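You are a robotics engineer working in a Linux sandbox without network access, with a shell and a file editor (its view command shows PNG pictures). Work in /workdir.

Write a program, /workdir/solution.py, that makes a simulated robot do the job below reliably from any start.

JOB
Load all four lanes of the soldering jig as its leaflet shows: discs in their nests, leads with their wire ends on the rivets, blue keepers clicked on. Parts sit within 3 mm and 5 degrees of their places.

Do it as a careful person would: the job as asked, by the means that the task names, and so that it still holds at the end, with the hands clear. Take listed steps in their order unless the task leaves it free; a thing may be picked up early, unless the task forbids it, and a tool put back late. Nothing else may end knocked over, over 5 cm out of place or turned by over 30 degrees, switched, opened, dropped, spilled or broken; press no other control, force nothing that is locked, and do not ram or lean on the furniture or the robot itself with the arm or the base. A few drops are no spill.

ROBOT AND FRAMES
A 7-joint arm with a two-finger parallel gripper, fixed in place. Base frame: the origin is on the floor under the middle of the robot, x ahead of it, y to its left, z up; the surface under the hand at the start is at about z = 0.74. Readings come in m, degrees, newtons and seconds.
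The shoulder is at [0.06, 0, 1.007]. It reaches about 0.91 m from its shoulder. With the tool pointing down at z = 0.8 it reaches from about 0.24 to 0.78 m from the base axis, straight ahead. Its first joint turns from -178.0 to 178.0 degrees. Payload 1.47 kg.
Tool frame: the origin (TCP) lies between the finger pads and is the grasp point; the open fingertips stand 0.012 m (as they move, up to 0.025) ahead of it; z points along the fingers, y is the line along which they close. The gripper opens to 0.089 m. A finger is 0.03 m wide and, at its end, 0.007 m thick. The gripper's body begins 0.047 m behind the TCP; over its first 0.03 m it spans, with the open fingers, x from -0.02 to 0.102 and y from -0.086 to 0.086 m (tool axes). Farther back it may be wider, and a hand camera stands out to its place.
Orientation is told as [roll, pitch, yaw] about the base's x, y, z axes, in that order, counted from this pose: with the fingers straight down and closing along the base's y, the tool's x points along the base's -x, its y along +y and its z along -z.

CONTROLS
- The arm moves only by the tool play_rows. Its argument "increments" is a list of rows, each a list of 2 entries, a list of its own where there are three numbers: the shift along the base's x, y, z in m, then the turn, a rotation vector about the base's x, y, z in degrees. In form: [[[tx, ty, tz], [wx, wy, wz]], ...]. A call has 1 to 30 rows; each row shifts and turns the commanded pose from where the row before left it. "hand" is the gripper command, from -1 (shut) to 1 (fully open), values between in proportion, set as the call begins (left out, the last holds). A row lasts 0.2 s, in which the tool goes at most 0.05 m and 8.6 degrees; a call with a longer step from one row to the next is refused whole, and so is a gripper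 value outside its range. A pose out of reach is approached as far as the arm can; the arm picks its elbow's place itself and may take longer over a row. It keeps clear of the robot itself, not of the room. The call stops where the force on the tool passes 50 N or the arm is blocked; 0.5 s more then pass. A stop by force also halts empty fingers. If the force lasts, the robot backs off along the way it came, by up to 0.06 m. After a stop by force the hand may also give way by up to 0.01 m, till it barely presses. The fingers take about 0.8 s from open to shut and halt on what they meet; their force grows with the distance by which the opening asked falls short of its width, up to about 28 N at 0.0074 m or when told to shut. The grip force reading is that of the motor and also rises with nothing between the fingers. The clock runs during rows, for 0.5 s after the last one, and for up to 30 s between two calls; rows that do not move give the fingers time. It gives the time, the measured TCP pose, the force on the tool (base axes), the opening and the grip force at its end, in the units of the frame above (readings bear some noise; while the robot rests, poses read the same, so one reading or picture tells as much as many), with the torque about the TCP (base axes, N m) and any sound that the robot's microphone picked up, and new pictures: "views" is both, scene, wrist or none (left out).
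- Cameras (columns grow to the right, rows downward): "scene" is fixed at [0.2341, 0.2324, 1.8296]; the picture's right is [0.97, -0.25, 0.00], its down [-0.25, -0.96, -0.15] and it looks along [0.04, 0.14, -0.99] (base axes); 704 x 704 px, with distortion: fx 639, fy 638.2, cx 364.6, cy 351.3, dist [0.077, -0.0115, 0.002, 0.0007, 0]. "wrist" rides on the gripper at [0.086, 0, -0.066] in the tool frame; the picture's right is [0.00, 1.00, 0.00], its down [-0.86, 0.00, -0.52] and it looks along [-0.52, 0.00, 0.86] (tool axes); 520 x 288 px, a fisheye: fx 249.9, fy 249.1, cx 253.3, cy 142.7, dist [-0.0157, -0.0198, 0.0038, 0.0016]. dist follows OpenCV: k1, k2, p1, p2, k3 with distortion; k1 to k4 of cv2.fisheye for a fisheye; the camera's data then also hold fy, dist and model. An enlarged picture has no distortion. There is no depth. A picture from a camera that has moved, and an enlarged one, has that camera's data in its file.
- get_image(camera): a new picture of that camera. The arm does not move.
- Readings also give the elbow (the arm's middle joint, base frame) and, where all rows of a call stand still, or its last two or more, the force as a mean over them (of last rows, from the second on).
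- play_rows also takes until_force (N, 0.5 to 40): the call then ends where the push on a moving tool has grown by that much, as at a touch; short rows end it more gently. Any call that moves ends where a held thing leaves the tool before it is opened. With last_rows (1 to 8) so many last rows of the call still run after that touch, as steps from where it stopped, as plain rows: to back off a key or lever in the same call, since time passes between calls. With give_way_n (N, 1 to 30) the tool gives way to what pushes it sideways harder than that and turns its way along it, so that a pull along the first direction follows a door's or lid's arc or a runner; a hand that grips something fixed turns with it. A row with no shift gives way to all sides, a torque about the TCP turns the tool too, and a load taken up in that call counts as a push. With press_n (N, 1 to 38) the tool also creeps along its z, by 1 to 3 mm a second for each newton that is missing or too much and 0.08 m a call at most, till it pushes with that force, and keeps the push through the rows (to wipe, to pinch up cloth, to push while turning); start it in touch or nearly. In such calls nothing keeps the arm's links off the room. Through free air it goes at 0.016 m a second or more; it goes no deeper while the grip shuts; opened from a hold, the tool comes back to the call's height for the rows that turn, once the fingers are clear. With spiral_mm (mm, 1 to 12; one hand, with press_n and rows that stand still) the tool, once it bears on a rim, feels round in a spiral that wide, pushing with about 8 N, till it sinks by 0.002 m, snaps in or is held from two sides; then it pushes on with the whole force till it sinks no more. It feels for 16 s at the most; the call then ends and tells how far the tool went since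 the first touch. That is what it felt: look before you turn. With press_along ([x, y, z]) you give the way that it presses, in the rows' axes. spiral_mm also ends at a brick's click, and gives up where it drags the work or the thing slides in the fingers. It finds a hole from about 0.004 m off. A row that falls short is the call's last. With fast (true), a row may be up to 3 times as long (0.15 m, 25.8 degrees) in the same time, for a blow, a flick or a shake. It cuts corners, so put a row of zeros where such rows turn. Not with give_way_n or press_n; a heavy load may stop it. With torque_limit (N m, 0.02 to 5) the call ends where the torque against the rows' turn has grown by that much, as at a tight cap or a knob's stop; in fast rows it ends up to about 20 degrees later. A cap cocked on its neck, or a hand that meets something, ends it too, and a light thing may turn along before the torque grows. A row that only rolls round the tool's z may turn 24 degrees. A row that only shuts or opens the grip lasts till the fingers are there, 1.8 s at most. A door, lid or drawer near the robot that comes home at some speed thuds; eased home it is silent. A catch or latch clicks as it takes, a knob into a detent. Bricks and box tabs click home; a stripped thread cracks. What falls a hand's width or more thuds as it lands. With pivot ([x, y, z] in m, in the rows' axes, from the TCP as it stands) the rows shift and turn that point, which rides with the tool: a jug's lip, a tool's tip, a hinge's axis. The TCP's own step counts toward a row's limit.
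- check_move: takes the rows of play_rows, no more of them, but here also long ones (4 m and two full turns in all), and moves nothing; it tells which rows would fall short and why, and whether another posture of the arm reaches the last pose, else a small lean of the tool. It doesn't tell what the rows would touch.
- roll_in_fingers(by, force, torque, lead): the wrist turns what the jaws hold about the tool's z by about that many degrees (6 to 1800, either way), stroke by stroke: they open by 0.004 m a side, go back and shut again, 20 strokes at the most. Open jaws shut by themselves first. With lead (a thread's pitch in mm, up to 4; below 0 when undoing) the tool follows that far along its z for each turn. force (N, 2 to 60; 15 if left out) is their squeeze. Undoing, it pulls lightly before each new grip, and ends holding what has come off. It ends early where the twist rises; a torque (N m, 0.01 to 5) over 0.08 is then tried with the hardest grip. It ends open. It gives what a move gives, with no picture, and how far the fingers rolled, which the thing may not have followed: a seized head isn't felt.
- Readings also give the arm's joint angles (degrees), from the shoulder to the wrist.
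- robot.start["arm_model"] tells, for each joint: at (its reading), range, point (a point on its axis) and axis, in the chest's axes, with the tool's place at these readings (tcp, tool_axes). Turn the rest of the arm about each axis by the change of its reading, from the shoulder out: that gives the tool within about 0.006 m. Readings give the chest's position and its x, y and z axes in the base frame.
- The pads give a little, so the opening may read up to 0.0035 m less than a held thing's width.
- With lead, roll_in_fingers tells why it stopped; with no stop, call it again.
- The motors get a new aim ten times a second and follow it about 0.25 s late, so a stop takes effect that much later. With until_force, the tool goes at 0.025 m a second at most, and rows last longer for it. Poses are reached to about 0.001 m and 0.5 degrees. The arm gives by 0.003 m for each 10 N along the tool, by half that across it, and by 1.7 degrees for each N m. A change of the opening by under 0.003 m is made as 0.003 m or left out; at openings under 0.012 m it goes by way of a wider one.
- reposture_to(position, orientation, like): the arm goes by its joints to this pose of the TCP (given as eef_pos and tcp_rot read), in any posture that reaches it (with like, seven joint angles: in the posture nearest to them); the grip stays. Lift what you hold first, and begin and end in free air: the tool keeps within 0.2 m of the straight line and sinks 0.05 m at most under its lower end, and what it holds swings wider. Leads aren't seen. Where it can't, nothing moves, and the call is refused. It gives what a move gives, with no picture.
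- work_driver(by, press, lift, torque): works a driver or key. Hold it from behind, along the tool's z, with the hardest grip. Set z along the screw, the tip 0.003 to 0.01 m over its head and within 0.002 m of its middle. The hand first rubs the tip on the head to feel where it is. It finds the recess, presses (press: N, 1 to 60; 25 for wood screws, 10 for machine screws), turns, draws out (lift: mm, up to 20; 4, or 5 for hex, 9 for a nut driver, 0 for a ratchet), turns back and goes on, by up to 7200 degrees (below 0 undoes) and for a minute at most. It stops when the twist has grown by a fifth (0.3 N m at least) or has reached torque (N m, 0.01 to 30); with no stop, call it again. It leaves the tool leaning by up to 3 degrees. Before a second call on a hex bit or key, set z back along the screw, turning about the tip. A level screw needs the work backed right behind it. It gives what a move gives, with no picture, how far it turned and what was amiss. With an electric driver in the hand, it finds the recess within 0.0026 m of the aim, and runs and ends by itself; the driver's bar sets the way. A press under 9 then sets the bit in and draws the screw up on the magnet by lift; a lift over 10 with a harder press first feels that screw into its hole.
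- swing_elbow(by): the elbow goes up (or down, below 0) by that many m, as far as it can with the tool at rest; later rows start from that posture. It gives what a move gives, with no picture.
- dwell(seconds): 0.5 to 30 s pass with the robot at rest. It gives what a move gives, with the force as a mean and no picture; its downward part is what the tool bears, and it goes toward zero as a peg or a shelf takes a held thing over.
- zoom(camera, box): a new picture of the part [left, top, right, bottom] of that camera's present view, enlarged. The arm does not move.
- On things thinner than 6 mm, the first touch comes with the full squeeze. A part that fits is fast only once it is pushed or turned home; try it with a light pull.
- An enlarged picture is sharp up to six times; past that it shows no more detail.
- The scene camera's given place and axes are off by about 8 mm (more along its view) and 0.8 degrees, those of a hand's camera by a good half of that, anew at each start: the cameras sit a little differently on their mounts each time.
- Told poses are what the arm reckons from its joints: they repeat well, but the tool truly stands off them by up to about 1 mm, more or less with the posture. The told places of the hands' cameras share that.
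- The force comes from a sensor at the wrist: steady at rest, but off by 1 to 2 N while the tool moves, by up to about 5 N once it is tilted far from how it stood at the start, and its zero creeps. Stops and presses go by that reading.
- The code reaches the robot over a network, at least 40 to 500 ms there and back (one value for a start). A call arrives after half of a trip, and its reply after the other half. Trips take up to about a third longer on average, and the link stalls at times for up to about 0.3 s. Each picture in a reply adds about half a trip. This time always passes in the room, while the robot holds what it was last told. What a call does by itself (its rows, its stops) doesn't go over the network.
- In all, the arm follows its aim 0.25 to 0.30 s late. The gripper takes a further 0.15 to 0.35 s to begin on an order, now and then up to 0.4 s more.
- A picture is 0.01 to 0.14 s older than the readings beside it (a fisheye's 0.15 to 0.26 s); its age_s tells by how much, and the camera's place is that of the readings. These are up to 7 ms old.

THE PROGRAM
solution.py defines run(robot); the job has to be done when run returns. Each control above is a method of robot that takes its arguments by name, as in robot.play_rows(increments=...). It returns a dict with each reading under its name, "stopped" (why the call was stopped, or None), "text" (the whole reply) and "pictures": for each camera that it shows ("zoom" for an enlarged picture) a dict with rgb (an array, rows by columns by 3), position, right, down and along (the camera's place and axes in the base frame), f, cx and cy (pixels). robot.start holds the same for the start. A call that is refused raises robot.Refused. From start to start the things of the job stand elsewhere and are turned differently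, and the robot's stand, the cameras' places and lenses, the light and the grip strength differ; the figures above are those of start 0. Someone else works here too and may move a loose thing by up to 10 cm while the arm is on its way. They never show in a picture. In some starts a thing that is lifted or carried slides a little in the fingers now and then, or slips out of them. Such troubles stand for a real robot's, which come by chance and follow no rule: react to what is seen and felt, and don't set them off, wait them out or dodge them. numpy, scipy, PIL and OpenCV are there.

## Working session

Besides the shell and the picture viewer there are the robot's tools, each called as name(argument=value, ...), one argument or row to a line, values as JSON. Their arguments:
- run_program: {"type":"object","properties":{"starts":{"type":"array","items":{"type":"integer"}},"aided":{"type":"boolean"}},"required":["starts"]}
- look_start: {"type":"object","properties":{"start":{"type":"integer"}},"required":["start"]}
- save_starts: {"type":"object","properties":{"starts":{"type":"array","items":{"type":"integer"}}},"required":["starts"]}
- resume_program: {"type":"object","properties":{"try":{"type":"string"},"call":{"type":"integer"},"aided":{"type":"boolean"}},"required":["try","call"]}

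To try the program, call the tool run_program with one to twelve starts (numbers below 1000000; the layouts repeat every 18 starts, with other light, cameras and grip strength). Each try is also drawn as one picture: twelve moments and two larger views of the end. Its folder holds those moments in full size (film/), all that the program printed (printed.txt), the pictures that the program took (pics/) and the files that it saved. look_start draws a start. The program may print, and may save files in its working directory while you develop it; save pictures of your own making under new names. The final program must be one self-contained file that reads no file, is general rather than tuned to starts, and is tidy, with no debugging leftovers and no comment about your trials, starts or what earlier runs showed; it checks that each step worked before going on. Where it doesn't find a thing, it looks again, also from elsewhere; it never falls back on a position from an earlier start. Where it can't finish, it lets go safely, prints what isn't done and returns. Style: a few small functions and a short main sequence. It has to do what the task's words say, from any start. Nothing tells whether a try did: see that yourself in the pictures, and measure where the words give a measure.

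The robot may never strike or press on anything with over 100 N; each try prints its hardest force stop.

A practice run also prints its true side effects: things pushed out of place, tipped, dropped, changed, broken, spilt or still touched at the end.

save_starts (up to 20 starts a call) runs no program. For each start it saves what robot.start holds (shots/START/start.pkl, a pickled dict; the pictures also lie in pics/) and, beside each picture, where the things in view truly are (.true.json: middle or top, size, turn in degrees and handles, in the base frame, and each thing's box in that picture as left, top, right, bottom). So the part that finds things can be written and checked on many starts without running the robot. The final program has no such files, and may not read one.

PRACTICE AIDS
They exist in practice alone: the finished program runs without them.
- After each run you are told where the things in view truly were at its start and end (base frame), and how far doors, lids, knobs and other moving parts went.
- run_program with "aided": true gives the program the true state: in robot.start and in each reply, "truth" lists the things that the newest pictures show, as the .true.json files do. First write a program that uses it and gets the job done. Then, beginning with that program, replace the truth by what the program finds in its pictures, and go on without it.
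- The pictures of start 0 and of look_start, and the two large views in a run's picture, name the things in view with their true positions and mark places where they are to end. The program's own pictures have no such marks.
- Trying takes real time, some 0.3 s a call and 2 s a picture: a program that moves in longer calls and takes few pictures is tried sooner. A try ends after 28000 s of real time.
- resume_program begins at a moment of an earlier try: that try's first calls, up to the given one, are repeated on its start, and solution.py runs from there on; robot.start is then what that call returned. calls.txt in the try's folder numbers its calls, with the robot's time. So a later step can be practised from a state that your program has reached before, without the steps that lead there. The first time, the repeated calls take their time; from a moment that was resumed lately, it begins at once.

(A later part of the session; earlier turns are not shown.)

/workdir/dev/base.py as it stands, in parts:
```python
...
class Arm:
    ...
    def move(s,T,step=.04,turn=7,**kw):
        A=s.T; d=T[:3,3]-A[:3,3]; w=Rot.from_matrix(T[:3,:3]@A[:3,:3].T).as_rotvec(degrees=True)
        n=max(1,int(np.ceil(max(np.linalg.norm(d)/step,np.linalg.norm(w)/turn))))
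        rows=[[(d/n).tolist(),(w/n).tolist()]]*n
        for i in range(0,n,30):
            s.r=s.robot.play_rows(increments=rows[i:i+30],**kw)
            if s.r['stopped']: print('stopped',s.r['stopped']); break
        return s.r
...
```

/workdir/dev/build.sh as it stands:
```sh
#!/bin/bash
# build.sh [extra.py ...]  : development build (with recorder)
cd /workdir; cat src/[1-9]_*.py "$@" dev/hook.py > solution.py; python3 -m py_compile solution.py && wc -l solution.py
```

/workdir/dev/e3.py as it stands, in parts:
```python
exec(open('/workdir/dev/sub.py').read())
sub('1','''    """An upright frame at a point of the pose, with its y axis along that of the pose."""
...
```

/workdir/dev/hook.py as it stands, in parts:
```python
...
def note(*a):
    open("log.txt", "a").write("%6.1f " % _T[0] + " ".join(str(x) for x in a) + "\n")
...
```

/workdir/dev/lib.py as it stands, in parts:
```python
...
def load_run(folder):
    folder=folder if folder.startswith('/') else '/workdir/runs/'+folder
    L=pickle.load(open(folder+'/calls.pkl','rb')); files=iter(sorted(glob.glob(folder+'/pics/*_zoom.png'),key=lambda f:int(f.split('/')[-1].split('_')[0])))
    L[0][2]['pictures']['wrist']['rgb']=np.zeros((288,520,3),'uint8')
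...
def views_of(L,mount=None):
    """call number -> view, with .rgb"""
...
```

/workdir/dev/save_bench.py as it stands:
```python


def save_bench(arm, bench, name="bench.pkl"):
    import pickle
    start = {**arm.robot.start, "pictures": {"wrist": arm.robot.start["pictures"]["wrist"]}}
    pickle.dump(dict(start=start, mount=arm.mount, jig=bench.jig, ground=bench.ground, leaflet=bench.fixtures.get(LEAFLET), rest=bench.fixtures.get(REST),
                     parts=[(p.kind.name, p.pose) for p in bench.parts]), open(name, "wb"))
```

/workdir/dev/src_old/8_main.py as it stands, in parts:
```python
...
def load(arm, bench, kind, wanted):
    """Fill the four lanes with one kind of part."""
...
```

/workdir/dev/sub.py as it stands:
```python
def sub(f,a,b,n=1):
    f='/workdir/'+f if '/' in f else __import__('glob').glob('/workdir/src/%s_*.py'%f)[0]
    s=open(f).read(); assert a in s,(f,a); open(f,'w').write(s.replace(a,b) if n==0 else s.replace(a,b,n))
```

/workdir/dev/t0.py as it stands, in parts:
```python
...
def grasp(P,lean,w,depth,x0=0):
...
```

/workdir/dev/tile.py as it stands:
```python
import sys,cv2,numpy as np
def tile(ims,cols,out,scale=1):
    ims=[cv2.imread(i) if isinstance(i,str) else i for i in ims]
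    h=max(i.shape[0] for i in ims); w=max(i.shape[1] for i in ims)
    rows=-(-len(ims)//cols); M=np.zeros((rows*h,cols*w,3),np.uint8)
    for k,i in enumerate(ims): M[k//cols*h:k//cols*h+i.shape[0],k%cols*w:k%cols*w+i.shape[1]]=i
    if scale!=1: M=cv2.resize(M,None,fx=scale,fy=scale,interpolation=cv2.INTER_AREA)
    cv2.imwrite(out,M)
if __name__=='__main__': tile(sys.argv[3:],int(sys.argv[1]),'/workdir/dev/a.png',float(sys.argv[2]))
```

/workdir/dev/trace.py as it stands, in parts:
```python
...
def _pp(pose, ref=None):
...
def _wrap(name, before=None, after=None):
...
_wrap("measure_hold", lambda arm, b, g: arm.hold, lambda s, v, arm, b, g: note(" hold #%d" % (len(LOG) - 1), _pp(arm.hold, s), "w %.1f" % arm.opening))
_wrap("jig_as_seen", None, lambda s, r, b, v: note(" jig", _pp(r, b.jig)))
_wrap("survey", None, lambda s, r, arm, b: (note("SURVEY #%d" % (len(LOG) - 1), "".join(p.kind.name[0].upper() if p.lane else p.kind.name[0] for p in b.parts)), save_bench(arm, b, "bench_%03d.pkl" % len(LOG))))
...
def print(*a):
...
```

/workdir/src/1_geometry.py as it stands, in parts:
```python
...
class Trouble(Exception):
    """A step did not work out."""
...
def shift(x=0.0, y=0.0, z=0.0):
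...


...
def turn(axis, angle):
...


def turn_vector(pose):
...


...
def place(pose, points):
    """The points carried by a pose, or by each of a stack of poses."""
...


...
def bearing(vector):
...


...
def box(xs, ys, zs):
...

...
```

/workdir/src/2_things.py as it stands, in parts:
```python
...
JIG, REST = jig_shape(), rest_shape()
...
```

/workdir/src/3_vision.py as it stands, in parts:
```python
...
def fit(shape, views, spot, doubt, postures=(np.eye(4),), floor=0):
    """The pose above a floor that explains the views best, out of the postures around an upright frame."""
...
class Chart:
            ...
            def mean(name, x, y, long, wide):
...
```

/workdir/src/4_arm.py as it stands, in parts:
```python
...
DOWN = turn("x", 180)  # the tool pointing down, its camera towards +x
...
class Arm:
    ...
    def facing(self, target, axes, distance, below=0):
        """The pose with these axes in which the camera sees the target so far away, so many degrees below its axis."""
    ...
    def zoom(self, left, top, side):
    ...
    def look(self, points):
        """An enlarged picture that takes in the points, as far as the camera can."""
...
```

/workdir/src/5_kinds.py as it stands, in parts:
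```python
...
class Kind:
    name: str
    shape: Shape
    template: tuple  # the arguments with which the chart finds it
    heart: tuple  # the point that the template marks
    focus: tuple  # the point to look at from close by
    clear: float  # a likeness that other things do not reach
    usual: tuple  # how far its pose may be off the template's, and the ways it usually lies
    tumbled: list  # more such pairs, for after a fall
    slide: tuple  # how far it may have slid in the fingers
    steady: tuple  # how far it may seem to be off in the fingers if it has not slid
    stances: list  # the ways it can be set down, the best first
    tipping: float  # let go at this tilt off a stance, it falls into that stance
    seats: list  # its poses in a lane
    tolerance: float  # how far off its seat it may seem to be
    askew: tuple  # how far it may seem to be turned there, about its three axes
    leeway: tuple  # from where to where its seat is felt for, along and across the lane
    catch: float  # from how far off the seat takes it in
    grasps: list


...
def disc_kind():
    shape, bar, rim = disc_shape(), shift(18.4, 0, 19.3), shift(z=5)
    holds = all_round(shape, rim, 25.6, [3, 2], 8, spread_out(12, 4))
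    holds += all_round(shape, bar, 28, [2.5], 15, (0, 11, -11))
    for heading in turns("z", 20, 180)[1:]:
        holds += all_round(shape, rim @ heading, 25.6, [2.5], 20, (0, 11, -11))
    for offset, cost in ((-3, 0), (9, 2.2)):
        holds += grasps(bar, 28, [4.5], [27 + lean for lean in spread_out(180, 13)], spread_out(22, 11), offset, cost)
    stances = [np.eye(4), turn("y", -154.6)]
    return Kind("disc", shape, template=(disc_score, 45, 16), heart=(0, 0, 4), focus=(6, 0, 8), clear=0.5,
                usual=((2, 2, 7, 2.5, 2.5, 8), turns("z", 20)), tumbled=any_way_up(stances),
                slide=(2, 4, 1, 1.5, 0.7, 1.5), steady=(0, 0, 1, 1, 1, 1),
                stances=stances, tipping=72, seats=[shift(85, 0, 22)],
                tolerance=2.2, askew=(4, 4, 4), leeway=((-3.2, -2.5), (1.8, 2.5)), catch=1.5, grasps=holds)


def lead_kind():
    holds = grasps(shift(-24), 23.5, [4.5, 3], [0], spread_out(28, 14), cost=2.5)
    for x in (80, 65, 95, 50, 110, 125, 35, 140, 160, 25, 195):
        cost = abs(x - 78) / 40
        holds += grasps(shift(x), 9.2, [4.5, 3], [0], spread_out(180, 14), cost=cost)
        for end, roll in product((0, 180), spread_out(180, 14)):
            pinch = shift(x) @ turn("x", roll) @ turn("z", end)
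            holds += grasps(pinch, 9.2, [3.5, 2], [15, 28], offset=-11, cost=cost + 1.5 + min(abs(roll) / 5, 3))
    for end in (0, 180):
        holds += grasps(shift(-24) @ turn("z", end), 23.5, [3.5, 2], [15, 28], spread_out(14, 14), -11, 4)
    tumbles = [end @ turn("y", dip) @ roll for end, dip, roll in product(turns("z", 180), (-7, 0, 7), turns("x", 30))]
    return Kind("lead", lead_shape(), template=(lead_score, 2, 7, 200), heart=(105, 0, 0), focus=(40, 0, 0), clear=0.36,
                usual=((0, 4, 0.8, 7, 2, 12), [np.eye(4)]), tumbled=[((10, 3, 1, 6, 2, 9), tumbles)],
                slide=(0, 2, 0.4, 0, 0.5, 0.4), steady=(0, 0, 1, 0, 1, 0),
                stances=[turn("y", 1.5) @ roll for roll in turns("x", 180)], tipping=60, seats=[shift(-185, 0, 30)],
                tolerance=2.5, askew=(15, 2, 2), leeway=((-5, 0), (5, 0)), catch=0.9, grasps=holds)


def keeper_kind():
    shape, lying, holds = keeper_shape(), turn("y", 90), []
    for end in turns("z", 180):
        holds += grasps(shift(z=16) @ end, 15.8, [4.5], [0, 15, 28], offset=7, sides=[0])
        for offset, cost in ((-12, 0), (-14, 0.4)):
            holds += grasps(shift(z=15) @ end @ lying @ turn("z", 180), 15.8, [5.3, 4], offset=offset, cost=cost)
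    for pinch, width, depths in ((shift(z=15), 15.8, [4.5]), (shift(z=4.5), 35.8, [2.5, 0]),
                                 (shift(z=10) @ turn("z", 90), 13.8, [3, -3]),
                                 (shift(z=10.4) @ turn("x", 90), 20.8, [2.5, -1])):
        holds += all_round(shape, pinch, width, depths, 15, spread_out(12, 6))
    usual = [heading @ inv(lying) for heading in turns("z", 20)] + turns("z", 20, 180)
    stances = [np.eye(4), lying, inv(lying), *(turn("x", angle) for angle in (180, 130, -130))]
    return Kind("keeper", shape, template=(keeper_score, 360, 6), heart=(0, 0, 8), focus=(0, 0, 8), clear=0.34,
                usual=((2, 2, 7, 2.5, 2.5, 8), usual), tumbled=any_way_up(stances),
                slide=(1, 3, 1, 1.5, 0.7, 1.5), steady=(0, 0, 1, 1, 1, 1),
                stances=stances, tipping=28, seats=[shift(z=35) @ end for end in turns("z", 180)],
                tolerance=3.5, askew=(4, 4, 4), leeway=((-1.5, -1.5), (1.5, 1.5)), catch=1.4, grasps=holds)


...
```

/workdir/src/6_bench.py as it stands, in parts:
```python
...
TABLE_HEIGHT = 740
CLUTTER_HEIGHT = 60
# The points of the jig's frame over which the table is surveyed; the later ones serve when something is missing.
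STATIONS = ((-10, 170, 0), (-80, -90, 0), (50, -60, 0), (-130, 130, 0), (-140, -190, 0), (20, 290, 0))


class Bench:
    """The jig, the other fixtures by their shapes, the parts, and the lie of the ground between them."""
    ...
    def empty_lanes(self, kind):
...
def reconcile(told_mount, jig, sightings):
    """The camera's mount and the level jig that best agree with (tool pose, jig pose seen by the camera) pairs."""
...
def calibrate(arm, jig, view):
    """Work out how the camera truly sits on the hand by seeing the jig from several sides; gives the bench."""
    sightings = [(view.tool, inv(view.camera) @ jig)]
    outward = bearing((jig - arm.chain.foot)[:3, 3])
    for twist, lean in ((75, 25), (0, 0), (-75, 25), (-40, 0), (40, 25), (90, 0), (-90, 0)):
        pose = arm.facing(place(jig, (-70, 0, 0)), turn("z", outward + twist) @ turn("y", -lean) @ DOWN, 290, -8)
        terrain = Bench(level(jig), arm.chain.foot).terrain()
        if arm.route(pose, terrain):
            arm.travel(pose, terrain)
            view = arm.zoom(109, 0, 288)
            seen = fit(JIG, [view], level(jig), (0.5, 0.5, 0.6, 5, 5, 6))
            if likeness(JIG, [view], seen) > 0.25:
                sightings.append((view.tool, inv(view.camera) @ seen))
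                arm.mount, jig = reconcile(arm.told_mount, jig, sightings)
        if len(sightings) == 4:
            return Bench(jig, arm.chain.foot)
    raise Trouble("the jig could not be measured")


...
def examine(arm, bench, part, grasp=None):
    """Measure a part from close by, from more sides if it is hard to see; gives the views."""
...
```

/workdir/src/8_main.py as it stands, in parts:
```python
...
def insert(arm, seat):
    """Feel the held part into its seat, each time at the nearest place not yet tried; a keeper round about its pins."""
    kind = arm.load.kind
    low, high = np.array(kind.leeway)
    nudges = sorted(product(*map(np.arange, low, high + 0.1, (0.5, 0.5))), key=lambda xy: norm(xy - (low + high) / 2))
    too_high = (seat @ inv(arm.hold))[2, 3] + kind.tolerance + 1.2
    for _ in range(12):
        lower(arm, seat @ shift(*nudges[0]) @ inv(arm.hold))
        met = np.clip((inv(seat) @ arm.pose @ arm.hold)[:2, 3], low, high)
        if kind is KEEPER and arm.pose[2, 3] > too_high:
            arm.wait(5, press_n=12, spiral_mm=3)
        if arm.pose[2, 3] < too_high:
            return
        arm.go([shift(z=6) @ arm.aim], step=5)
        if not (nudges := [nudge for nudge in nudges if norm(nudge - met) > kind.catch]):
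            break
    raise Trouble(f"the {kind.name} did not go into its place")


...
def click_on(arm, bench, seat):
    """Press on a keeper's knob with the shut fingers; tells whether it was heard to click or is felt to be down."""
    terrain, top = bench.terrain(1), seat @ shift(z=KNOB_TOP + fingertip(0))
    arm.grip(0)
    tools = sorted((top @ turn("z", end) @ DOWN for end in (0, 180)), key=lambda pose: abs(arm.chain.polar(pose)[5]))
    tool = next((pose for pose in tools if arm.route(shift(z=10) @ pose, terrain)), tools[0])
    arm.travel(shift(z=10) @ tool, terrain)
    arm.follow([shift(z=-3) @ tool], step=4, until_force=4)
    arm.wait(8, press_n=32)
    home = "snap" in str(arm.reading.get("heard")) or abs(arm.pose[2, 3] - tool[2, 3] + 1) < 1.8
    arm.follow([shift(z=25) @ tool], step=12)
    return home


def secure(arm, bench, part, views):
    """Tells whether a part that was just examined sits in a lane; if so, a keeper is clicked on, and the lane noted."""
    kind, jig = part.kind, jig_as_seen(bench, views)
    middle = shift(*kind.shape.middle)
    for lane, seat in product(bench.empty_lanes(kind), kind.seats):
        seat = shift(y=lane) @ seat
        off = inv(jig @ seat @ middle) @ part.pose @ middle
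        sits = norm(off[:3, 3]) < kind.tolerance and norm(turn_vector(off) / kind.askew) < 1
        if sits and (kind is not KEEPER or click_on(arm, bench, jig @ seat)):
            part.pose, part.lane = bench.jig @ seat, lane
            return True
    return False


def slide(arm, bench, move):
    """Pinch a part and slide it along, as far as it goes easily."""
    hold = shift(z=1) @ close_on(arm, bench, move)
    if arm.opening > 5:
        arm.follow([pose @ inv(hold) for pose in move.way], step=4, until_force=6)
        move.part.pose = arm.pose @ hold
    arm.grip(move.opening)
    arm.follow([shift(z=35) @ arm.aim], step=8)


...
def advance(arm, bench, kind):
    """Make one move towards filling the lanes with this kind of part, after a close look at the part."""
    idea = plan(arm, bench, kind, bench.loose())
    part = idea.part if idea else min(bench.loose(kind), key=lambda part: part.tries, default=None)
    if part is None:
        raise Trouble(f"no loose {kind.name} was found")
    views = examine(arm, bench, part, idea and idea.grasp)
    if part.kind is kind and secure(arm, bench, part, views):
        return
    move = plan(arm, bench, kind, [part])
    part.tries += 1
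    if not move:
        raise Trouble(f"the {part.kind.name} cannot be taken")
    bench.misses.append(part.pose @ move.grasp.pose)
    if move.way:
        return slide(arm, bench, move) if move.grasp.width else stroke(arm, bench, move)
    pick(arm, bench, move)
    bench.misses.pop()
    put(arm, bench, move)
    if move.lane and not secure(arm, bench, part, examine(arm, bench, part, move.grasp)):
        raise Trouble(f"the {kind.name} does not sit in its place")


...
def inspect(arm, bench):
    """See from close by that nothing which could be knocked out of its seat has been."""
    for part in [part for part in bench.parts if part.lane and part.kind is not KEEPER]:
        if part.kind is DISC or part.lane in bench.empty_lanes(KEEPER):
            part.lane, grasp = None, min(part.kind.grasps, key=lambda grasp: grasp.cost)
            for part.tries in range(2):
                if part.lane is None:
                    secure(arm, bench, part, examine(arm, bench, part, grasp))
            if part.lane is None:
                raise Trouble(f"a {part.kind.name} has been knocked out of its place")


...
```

run_program(
  starts=[139,147,135,148,146,141,143,131],
  aided=true,
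)

```text
start 139: the program ran to its end; ended at 59 s after 38 calls; force stops 0; side effects: none; picture: runs/030_start139/film.png
truly, at the start (base frame, m): black holder disc middle [0.617, -0.179, 0.751], turned -53.0 degrees; straight holder lead middle [0.457, 0.258, 0.766], turned -90.0 degrees; black holder disc middle [0.612, -0.243, 0.751], turned -137.0 degrees; straight holder lead middle [0.436, 0.317, 0.747], turned 90.0 degrees; black holder disc middle [0.499, -0.21, 0.751], turned -20.0 degrees; straight holder lead middle [0.457, 0.174, 0.766], turned -90.0 degrees; black holder disc middle [0.525, -0.267, 0.751], turned -108.0 degrees; straight holder lead middle [0.435, -0.012, 0.755], turned 156.0 degrees; blue keeper middle [0.306, -0.255, 0.747], turned 163.0 degrees; blue keeper middle [0.304, -0.334, 0.747], turned 153.0 degrees; blue keeper middle [0.372, -0.288, 0.747], turned -15.0 degrees; blue keeper middle [0.628, -0.311, 0.747], turned -150.0 degrees
truly, at the end (base frame, m): black holder disc middle [0.617, -0.179, 0.751], turned -53.0 degrees; straight holder lead middle [0.457, 0.258, 0.766], turned -90.0 degrees; black holder disc middle [0.612, -0.243, 0.751], turned -137.0 degrees; straight holder lead middle [0.436, 0.317, 0.747], turned 90.0 degrees; black holder disc middle [0.499, -0.21, 0.751], turned -20.0 degrees; straight holder lead middle [0.457, 0.174, 0.766], turned -90.0 degrees; black holder disc middle [0.525, -0.267, 0.751], turned -108.0 degrees; straight holder lead middle [0.435, -0.012, 0.755], turned 156.0 degrees; blue keeper middle [0.306, -0.255, 0.747], turned 163.0 degrees; blue keeper middle [0.304, -0.334, 0.747], turned 153.0 degrees; blue keeper middle [0.372, -0.288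, 0.747], turned -15.0 degrees; blue keeper middle [0.628, -0.311, 0.747], turned -150.0 degrees; leaflet middle [0.783, -0.104, 0.873], turned -94.0 degrees; lead rest middle [0.421, 0.195, 0.754], turned -90.0 degrees
sim 58 cpu 4 calls 39 pics 13

start 147: the program ran to its end; ended at 54 s after 38 calls; force stops 0; side effects: none; picture: runs/030_start147/film.png
truly, at the start (base frame, m): black holder disc middle [0.428, -0.315, 0.751], turned -26.0 degrees; straight holder lead middle [0.399, 0.199, 0.766], turned -88.0 degrees; black holder disc middle [0.589, -0.311, 0.751], turned -103.0 degrees; straight holder lead middle [0.434, 0.268, 0.747], turned -97.0 degrees; black holder disc middle [0.234, -0.318, 0.751], turned 27.0 degrees; straight holder lead middle [0.402, 0.115, 0.766], turned -88.0 degrees; black holder disc middle [0.516, -0.277, 0.751], turned -136.0 degrees; straight holder lead middle [0.483, 0.028, 0.747], turned 87.0 degrees; blue keeper middle [0.484, -0.369, 0.747], turned -17.0 degrees; blue keeper middle [0.401, -0.256, 0.747], turned -142.0 degrees; blue keeper middle [0.325, -0.251, 0.747], turned -38.0 degrees; blue keeper middle [0.327, -0.349, 0.747], turned 151.0 degrees; lead rest middle [0.366, 0.135, 0.754], turned -88.0 degrees; leaflet middle [0.771, -0.164, 0.873], turned -93.0 degrees
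truly, at the end (base frame, m): black holder disc middle [0.428, -0.315, 0.751], turned -26.0 degrees; straight holder lead middle [0.399, 0.199, 0.766], turned -88.0 degrees; black holder disc middle [0.589, -0.311, 0.751], turned -103.0 degrees; straight holder lead middle [0.434, 0.268, 0.747], turned -97.0 degrees; black holder disc middle [0.234, -0.318, 0.751], turned 27.0 degrees; straight holder lead middle [0.402, 0.115, 0.766], turned -88.0 degrees; black holder disc middle [0.516, -0.277, 0.751], turned -136.0 degrees; straight holder lead middle [0.483, 0.028, 0.747], turned 87.0 degrees; blue keeper middle [0.484, -0.369, 0.747], turned -17.0 degrees; blue keeper middle [0.401, -0.256, 0.747], turned -142.0 degrees; blue keeper middle [0.325, -0.251, 0.747], turned -38.0 degrees; blue keeper middle [0.327, -0.349, 0.747], turned 151.0 degrees; lead rest middle [0.366, 0.135, 0.754], turned -88.0 degrees; leaflet middle [0.771, -0.164, 0.873], turned -93.0 degrees
sim 54 cpu 5 calls 39 pics 13

start 135: the program ran to its end; ended at 55 s after 38 calls; force stops 0; side effects: none; picture: runs/030_start135/film.png
truly, at the start (base frame, m): black holder disc middle [0.588, 0.231, 0.751], turned -67.0 degrees; straight holder lead middle [0.395, 0.471, 0.765], turned -23.0 degrees; black holder disc middle [0.574, 0.296, 0.751], turned -128.0 degrees; straight holder lead middle [0.145, 0.657, 0.747], turned 138.0 degrees; black holder disc middle [0.673, 0.37, 0.751], turned 117.0 degrees; straight holder lead middle [0.227, 0.531, 0.766], turned -40.0 degrees; black holder disc middle [0.626, 0.341, 0.751], turned 62.0 degrees; straight holder lead middle [0.259, 0.504, 0.766], turned -40.0 degrees; blue keeper middle [0.455, 0.261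, 0.747], turned -143.0 degrees; blue keeper middle [0.679, 0.293, 0.747], turned 11.0 degrees; blue keeper middle [0.44, 0.156, 0.747], turned -180.0 degrees; blue keeper middle [0.484, 0.215, 0.747], turned -30.0 degrees; lead rest middle [0.189, 0.518, 0.754], turned -40.0 degrees
truly, at the end (base frame, m): black holder disc middle [0.588, 0.231, 0.751], turned -67.0 degrees; straight holder lead middle [0.395, 0.471, 0.765], turned -23.0 degrees; black holder disc middle [0.574, 0.296, 0.751], turned -128.0 degrees; straight holder lead middle [0.145, 0.657, 0.747], turned 138.0 degrees; black holder disc middle [0.673, 0.37, 0.751], turned 117.0 degrees; straight holder lead middle [0.227, 0.531, 0.766], turned -40.0 degrees; black holder disc middle [0.626, 0.341, 0.751], turned 62.0 degrees; straight holder lead middle [0.259, 0.504, 0.766], turned -40.0 degrees; blue keeper middle [0.455, 0.261, 0.747], turned -143.0 degrees; blue keeper middle [0.679, 0.293, 0.747], turned 11.0 degrees; blue keeper middle [0.44, 0.156, 0.747], turned -180.0 degrees; blue keeper middle [0.484, 0.215, 0.747], turned -30.0 degrees; lead rest middle [0.189, 0.518, 0.754], turned -40.0 degrees; leaflet middle [0.691, 0.597, 0.873], turned -46.0 degrees
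sim 55 cpu 4 calls 39 pics 13

start 148: the program ran to its end; ended at 61 s after 38 calls; force stops 0; side effects: none; picture: runs/030_start148/film.png
truly, at the start (base frame, m): black holder disc middle [0.523, -0.185, 0.751], turned -6.0 degrees; straight holder lead middle [0.465, 0.385, 0.757], turned -84.0 degrees; black holder disc middle [0.289, -0.143, 0.751], turned -49.0 degrees; straight holder lead middle [0.509, 0.313, 0.766], turned -90.0 degrees; black holder disc middle [0.493, -0.273, 0.751], turned -118.0 degrees; straight holder lead middle [0.466, -0.062, 0.756], turned -178.0 degrees; black holder disc middle [0.654, -0.058, 0.751], turned -112.0 degrees; straight holder lead middle [0.512, 0.181, 0.747], turned -97.0 degrees; blue keeper middle [0.371, -0.255, 0.747], turned 86.0 degrees; blue keeper middle [0.374, -0.182, 0.747], turned -99.0 degrees; blue keeper middle [0.319, -0.206, 0.747], turned -103.0 degrees; blue keeper middle [0.582, -0.178, 0.747], turned -160.0 degrees
truly, at the end (base frame, m): black holder disc middle [0.523, -0.185, 0.751], turned -6.0 degrees; straight holder lead middle [0.465, 0.385, 0.757], turned -84.0 degrees; black holder disc middle [0.289, -0.143, 0.751], turned -49.0 degrees; straight holder lead middle [0.509, 0.313, 0.766], turned -90.0 degrees; black holder disc middle [0.493, -0.273, 0.751], turned -118.0 degrees; straight holder lead middle [0.466, -0.062, 0.756], turned -178.0 degrees; black holder disc middle [0.654, -0.058, 0.751], turned -112.0 degrees; straight holder lead middle [0.512, 0.181, 0.747], turned -97.0 degrees; blue keeper middle [0.371, -0.255, 0.747], turned 86.0 degrees; blue keeper middle [0.374, -0.182, 0.747], turned -99.0 degrees; blue keeper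 middle [0.319, -0.206, 0.747], turned -103.0 degrees; blue keeper middle [0.582, -0.178, 0.747], turned -160.0 degrees; leaflet middle [0.796, -0.04, 0.873], turned -93.0 degrees
sim 61 cpu 5 calls 39 pics 13

start 146: the program ran to its end; ended at 56 s after 38 calls; force stops 0; side effects: none; picture: runs/030_start146/film.png
truly, at the start (base frame, m): black holder disc middle [0.713, 0.261, 0.751], turned -62.0 degrees; straight holder lead middle [0.14, 0.551, 0.747], turned 136.0 degrees; black holder disc middle [0.49, 0.038, 0.751], turned 68.0 degrees; straight holder lead middle [0.203, 0.508, 0.766], turned -45.0 degrees; black holder disc middle [0.65, 0.242, 0.751], turned -86.0 degrees; straight holder lead middle [0.232, 0.478, 0.766], turned -45.0 degrees; black holder disc middle [0.346, 0.104, 0.751], turned 67.0 degrees; straight holder lead middle [0.33, 0.424, 0.757], turned 151.0 degrees; blue keeper middle [0.553, 0.098, 0.747], turned 162.0 degrees; blue keeper middle [0.462, 0.081, 0.747], turned 63.0 degrees; blue keeper middle [0.278, 0.164, 0.747], turned 48.0 degrees; blue keeper middle [0.442, 0.157, 0.747], turned 151.0 degrees; leaflet middle [0.557, 0.632, 0.873], turned -47.0 degrees; lead rest middle [0.193, 0.468, 0.754], turned -45.0 degrees
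truly, at the end (base frame, m): black holder disc middle [0.713, 0.261, 0.751], turned -62.0 degrees; straight holder lead middle [0.14, 0.551, 0.747], turned 136.0 degrees; black holder disc middle [0.49, 0.038, 0.751], turned 68.0 degrees; straight holder lead middle [0.203, 0.508, 0.766], turned -45.0 degrees; black holder disc middle [0.65, 0.242, 0.751], turned -86.0 degrees; straight holder lead middle [0.232, 0.478, 0.766], turned -45.0 degrees; black holder disc middle [0.346, 0.104, 0.751], turned 67.0 degrees; straight holder lead middle [0.33, 0.424, 0.757], turned 151.0 degrees; blue keeper middle [0.553, 0.098, 0.747], turned 162.0 degrees; blue keeper middle [0.462, 0.081, 0.747], turned 63.0 degrees; blue keeper middle [0.278, 0.164, 0.747], turned 48.0 degrees; blue keeper middle [0.442, 0.157, 0.747], turned 151.0 degrees; lead rest middle [0.193, 0.468, 0.754], turned -45.0 degrees
sim 56 cpu 5 calls 39 pics 13

start 141: the program ran to its end; ended at 53 s after 38 calls; force stops 0; side effects: none; picture: runs/030_start141/film.png
truly, at the start (base frame, m): black holder disc middle [0.721, 0.238, 0.751], turned 10.0 degrees; straight holder lead middle [0.294, 0.506, 0.766], turned -44.0 degrees; black holder disc middle [0.514, 0.064, 0.751], turned -45.0 degrees; straight holder lead middle [0.237, 0.552, 0.747], turned 142.0 degrees; black holder disc middle [0.621, 0.153, 0.751], turned -16.0 degrees; straight holder lead middle [0.355, 0.448, 0.766], turned -44.0 degrees; black holder disc middle [0.591, 0.054, 0.751], turned 119.0 degrees; straight holder lead middle [0.444, 0.433, 0.753], turned 150.0 degrees; blue keeper middle [0.752, 0.332, 0.747], turned -58.0 degrees; blue keeper middle [0.791, 0.253, 0.747],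 turned -49.0 degrees; blue keeper middle [0.701, 0.155, 0.747], turned -97.0 degrees; blue keeper middle [0.794, 0.166, 0.747], turned 161.0 degrees
truly, at the end (base frame, m): black holder disc middle [0.721, 0.238, 0.751], turned 10.0 degrees; straight holder lead middle [0.294, 0.506, 0.766], turned -44.0 degrees; black holder disc middle [0.514, 0.064, 0.751], turned -45.0 degrees; straight holder lead middle [0.237, 0.552, 0.747], turned 142.0 degrees; black holder disc middle [0.621, 0.153, 0.751], turned -16.0 degrees; straight holder lead middle [0.355, 0.448, 0.766], turned -44.0 degrees; black holder disc middle [0.591, 0.054, 0.751], turned 119.0 degrees; straight holder lead middle [0.444, 0.433, 0.753], turned 150.0 degrees; blue keeper middle [0.752, 0.332, 0.747], turned -58.0 degrees; blue keeper middle [0.791, 0.253, 0.747], turned -49.0 degrees; blue keeper middle [0.701, 0.155, 0.747], turned -97.0 degrees; blue keeper middle [0.794, 0.166, 0.747], turned 161.0 degrees; lead rest middle [0.315, 0.437, 0.754], turned -44.0 degrees
sim 53 cpu 4 calls 39 pics 13

start 143: the program ran to its end; ended at 56 s after 38 calls; force stops 0; side effects: none; picture: runs/030_start143/film.png
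truly, at the start (base frame, m): black holder disc middle [0.561, 0.232, 0.751], turned -65.0 degrees; straight holder lead middle [0.131, 0.743, 0.747], turned -58.0 degrees; black holder disc middle [0.495, 0.351, 0.751], turned 150.0 degrees; straight holder lead middle [0.195, 0.632, 0.766], turned -43.0 degrees; black holder disc middle [0.413, 0.257, 0.751], turned -120.0 degrees; straight holder lead middle [0.226, 0.603, 0.766], turned -43.0 degrees; black holder disc middle [0.604, 0.307, 0.751], turned 53.0 degrees; straight holder lead middle [0.257, 0.575, 0.766], turned -43.0 degrees; blue keeper middle [0.417, 0.169, 0.747], turned 10.0 degrees; blue keeper middle [0.6, 0.382, 0.747], turned 87.0 degrees; blue keeper middle [0.486, 0.24, 0.747], turned 56.0 degrees; blue keeper middle [0.47, 0.155, 0.747], turned -127.0 degrees; lead rest middle [0.187, 0.592, 0.754], turned -43.0 degrees
truly, at the end (base frame, m): black holder disc middle [0.561, 0.232, 0.751], turned -65.0 degrees; straight holder lead middle [0.131, 0.743, 0.747], turned -58.0 degrees; black holder disc middle [0.495, 0.351, 0.751], turned 150.0 degrees; straight holder lead middle [0.195, 0.632, 0.766], turned -43.0 degrees; black holder disc middle [0.413, 0.257, 0.751], turned -120.0 degrees; straight holder lead middle [0.226, 0.603, 0.766], turned -43.0 degrees; black holder disc middle [0.604, 0.307, 0.751], turned 53.0 degrees; straight holder lead middle [0.257, 0.575, 0.766], turned -43.0 degrees; blue keeper middle [0.417, 0.169, 0.747], turned 10.0 degrees; blue keeper middle [0.6, 0.382, 0.747], turned 87.0 degrees; blue keeper middle [0.486, 0.24, 0.747], turned 56.0 degrees; blue keeper middle [0.47, 0.155, 0.747], turned -127.0 degrees; lead rest middle [0.187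, 0.592, 0.754], turned -43.0 degrees
sim 56 cpu 4 calls 39 pics 13

start 131: the program ran to its end; ended at 56 s after 38 calls; force stops 0; side effects: none; picture: runs/030_start131/film.png
truly, at the start (base frame, m): black holder disc middle [0.237, 0.203, 0.751], turned -162.0 degrees; straight holder lead middle [0.471, 0.704, 0.755], turned -92.0 degrees; black holder disc middle [0.394, 0.13, 0.751], turned -147.0 degrees; straight holder lead middle [0.463, 0.625, 0.766], turned -105.0 degrees; black holder disc middle [0.427, 0.067, 0.751], turned 96.0 degrees; straight holder lead middle [0.452, 0.584, 0.766], turned -105.0 degrees; black holder disc middle [0.718, 0.104, 0.751], turned -109.0 degrees; straight holder lead middle [0.437, 0.386, 0.757], turned 8.0 degrees; blue keeper middle [0.61, 0.133, 0.747], turned -63.0 degrees; blue keeper middle [0.51, 0.224, 0.747], turned 165.0 degrees; blue keeper middle [0.49, 0.136, 0.747], turned -55.0 degrees; blue keeper middle [0.324, 0.119, 0.747], turned -120.0 degrees; lead rest middle [0.423, 0.614, 0.754], turned -105.0 degrees
truly, at the end (base frame, m): black holder disc middle [0.237, 0.203, 0.751], turned -162.0 degrees; straight holder lead middle [0.471, 0.704, 0.755], turned -92.0 degrees; black holder disc middle [0.394, 0.13, 0.751], turned -147.0 degrees; straight holder lead middle [0.463, 0.625, 0.766], turned -105.0 degrees; black holder disc middle [0.427, 0.067, 0.751], turned 96.0 degrees; straight holder lead middle [0.452, 0.584, 0.766], turned -105.0 degrees; black holder disc middle [0.718, 0.104, 0.751], turned -109.0 degrees; straight holder lead middle [0.437, 0.386, 0.757], turned 8.0 degrees; blue keeper middle [0.61, 0.133, 0.747], turned -63.0 degrees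; blue keeper middle [0.51, 0.224, 0.747], turned 165.0 degrees; blue keeper middle [0.49, 0.136, 0.747], turned -55.0 degrees; blue keeper middle [0.324, 0.119, 0.747], turned -120.0 degrees
sim 56 cpu 4 calls 39 pics 13
```

```bash
cd /workdir; cat > dev/q7.py <<'E'
exec(open('/workdir/dev/lib.py').read())
rows={}
for run in sorted(glob.glob('/workdir/runs/030_*')):
    L=load_run(run); a,V=views_of(L); ks=sorted(V); c=pickle.load(open(run+'/cal.pkl','rb')); jig,mount=c['jig'],c['mount']
    ks=[ks[0]]+ks[2:]; S=[]
    for k in ks:
        v=V[k]; v.camera=v.tool@mount
        s=fit(JIG,[v],jig,(0.5,0.5,0.6,5,5,6)); S.append((v.tool,inv(v.camera)@s))
    m_all,j_all=reconcile(a.told_mount,jig,S)
    for name,idx in dict(old=[0,1,2,3],all=range(12),side=[0,1,3,4,5],side2=[0,1,2,3,4,5],tw=[0,2,6,7],tw2=[0,1,3,6,7],lean=[0,1,2,3,10,11],lean2=[0,1,3,10,11],mix=[0,1,3,4,11],x=[0,1,3,8,9],six=[0,1,3,4,5,9]).items():
        m,j=reconcile(a.told_mount,jig,[S[i] for i in idx])
        yaw=(bearing(j[:3,0])+20)%45-20
        res=np.mean([norm(place(t@m@s-j,box((-200,80),(-80,80),(20,))),axis=1).mean() for t,s in S[1:]])
        rows.setdefault(name,[]).append((yaw,j[2,3]-740,res,norm((m-m_all)[:3,3])))
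for n,r in rows.items():
    r=np.array(r); print('%6s'%n,'yaw',r[:,0],'rms %.2f'%r[:,0].std(),'z mean %.2f sd %.2f'%(r[:,1].mean(),r[:,1].std()),'res %.2f'%r[:,2].mean(),'mount %.2f'%r[:,3].mean())
E
export OMP_NUM_THREADS=1 OPENBLAS_NUM_THREADS=1; python3 dev/q7.py
```

```text
   old yaw [-0.23 -0.42  0.56 -0.34  0.05  0.52 -0.29 -0.36] rms 0.37 z mean 0.12 sd 1.01 res 0.82 mount 0.62
   all yaw [ 0.01 -0.05  0.06  0.01  0.02  0.04  0.05  0.06] rms 0.03 z mean 0.14 sd 0.60 res 0.46 mount 0.00
  side yaw [-0.02 -0.1   0.1   0.    0.03  0.12  0.03  0.04] rms 0.07 z mean 0.18 sd 0.89 res 0.53 mount 0.40
 side2 yaw [-0.03 -0.1   0.1  -0.    0.03  0.13  0.02  0.05] rms 0.07 z mean 0.14 sd 0.82 res 0.52 mount 0.37
    tw yaw [ 0.08 -0.06  0.12 -0.11  0.18  0.24 -0.12  0.11] rms 0.13 z mean 1.30 sd 0.88 res 0.70 mount 1.26
   tw2 yaw [ 0.02  0.05  0.23 -0.08  0.14  0.08 -0.16  0.03] rms 0.11 z mean 0.62 sd 0.63 res 0.59 mount 0.74
  lean yaw [ 0.05 -0.13  0.06  0.04 -0.09  0.05  0.03  0.1 ] rms 0.08 z mean 0.28 sd 0.74 res 0.51 mount 0.37
 lean2 yaw [ 0.06 -0.14  0.03  0.06 -0.1   0.04  0.05  0.1 ] rms 0.08 z mean 3.85 sd 3.92 res 1.07 mount 3.70
   mix yaw [ 0.01 -0.23  0.01 -0.07 -0.1   0.09 -0.02 -0.06] rms 0.09 z mean 0.91 sd 0.79 res 0.59 mount 0.77
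     x yaw [-0.15 -0.11  0.15 -0.04  0.19  0.11  0.04 -0.13] rms 0.12 z mean 0.09 sd 0.55 res 0.56 mount 0.31
   six yaw [-0.03 -0.11  0.07 -0.01  0.04  0.11  0.02  0.03] rms 0.06 z mean 0.14 sd 0.73 res 0.51 mount 0.27
```

```bash
cd /workdir; python3 - <<'E'
exec(open('/workdir/dev/sub.py').read())
sub('6','''    for twist, lean in ((75, 25), (0, 0), (-75, 25), (-40, 0), (40, 25), (90, 0), (-90, 0)):
        pose = arm.facing(place(jig, (-70, 0, 0)), turn("z", outward + twist) @ turn("y", -lean) @ DOWN, 290, -8)
''','''    for twist, lean, x, y in SIGHTINGS:
        pose = arm.facing(place(jig, (x, y, 0)), turn("z", outward + twist) @ turn("y", -lean) @ DOWN, 290, -8)
''')
sub('6','''            view = arm.zoom(109, 0, 288)
''','''            view = arm.look(place(jig, JIG.corners))
''')
sub('6','''        if len(sightings) == 4:
            return Bench(jig, arm.chain.foot)
    raise Trouble("the jig could not be measured")
''','''    if len(sightings) < 5:
        raise Trouble("the jig could not be measured")
    return Bench(jig, arm.chain.foot)
''')
sub('6','''CLUTTER_HEIGHT = 60
''','''CLUTTER_HEIGHT = 60
# The twists and leans of the hand, and the points of the jig that it faces, by which the camera's mount is measured.
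SIGHTINGS = ((75, 25, -70, 0), (0, 0, -70, 0), (-75, 25, -70, 0), (-40, 0, -170, 0),
             (0, 0, -70, -120), (0, 25, 0, 0), (0, 0, -70, 120), (40, 25, -70, 0))
''')
sub('5','tolerance: float  # how far off its seat it may seem to be','tolerance: tuple  # how far off its seat it may seem to be, along its three axes')
sub('5','''                tolerance=2.2, askew=(4, 4, 4), leeway=((-3.2, -2.5), (1.8, 2.5)), catch=1.5, grasps=holds)''','''                tolerance=(2.2, 2.2, 2.2), askew=(4, 4, 4), leeway=((-3.2, -2.5), (1.8, 2.5)), catch=1.5, grasps=holds)''')
sub('5','tolerance=2.5,','tolerance=(5, 2.5, 2.5),')
sub('5','tolerance=3.5,','tolerance=(3.5, 3.5, 3.5),')
sub('8','kind.tolerance + 1.2','kind.tolerance[2] + 1.2')
sub('8','sits = norm(off[:3, 3]) < kind.tolerance and norm(turn_vector(off) / kind.askew) < 1','sits = norm(off[:3, 3] / kind.tolerance) < 1 and norm(turn_vector(off) / kind.askew) < 1')
sub('8','abs(arm.pose[2, 3] - tool[2, 3] + 1) < 1.8','abs(arm.pose[2, 3] - tool[2, 3]) < 2.3')
sub('8','''def slide(arm, bench, move):''','''def verify(arm, bench, part, grasp=None):
    """Tells whether a part sits in a lane; if a close look leaves doubt, a second one from its best side decides."""
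    best = min(part.kind.grasps, key=lambda grasp: grasp.cost)
    if secure(arm, bench, part, examine(arm, bench, part, grasp or best)):
        return True
    part.tries += 1
    return secure(arm, bench, part, examine(arm, bench, part, best))


def slide(arm, bench, move):''')
sub('8','if move.lane and not secure(arm, bench, part, examine(arm, bench, part, move.grasp)):','if move.lane and not verify(arm, bench, part, move.grasp):')
sub('8','''            part.lane, grasp = None, min(part.kind.grasps, key=lambda grasp: grasp.cost)
            for part.tries in range(2):
                if part.lane is None:
                    secure(arm, bench, part, examine(arm, bench, part, grasp))
            if part.lane is None:
''','''            part.lane, part.tries = None, 0
            if not verify(arm, bench, part):
''')
E
awk 'length>120 {print FILENAME":"FNR": "length}' src/*.py; cat >> dev/trace.py <<'E'
_secure = secure
def secure(arm, bench, part, views):
    jig, m = _jas(bench, views), shift(*part.kind.shape.middle)
    for lane, seat in product(bench.empty_lanes(part.kind), part.kind.seats):
        off = inv(jig @ shift(y=lane) @ seat @ m) @ part.pose @ m
        if norm(off[:3, 3]) < 20 and norm(turn_vector(off)) < 90: note(" seat", _pp(off))
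    return _secure(arm, bench, part, views)
_wrap("calibrate", None, lambda s, b, *a: note("CAL", b.jig[:3, 3], "%.2f" % bearing(b.jig[:3, 0])))
E
sed -i 's/^_wrap("jig_as_seen"/_jas = jig_as_seen\n_wrap("jig_as_seen"/' dev/trace.py; dev/build.sh dev/save_bench.py dev/trace.py; cp -r src dev/src_031
```

```text
1740 solution.py
```

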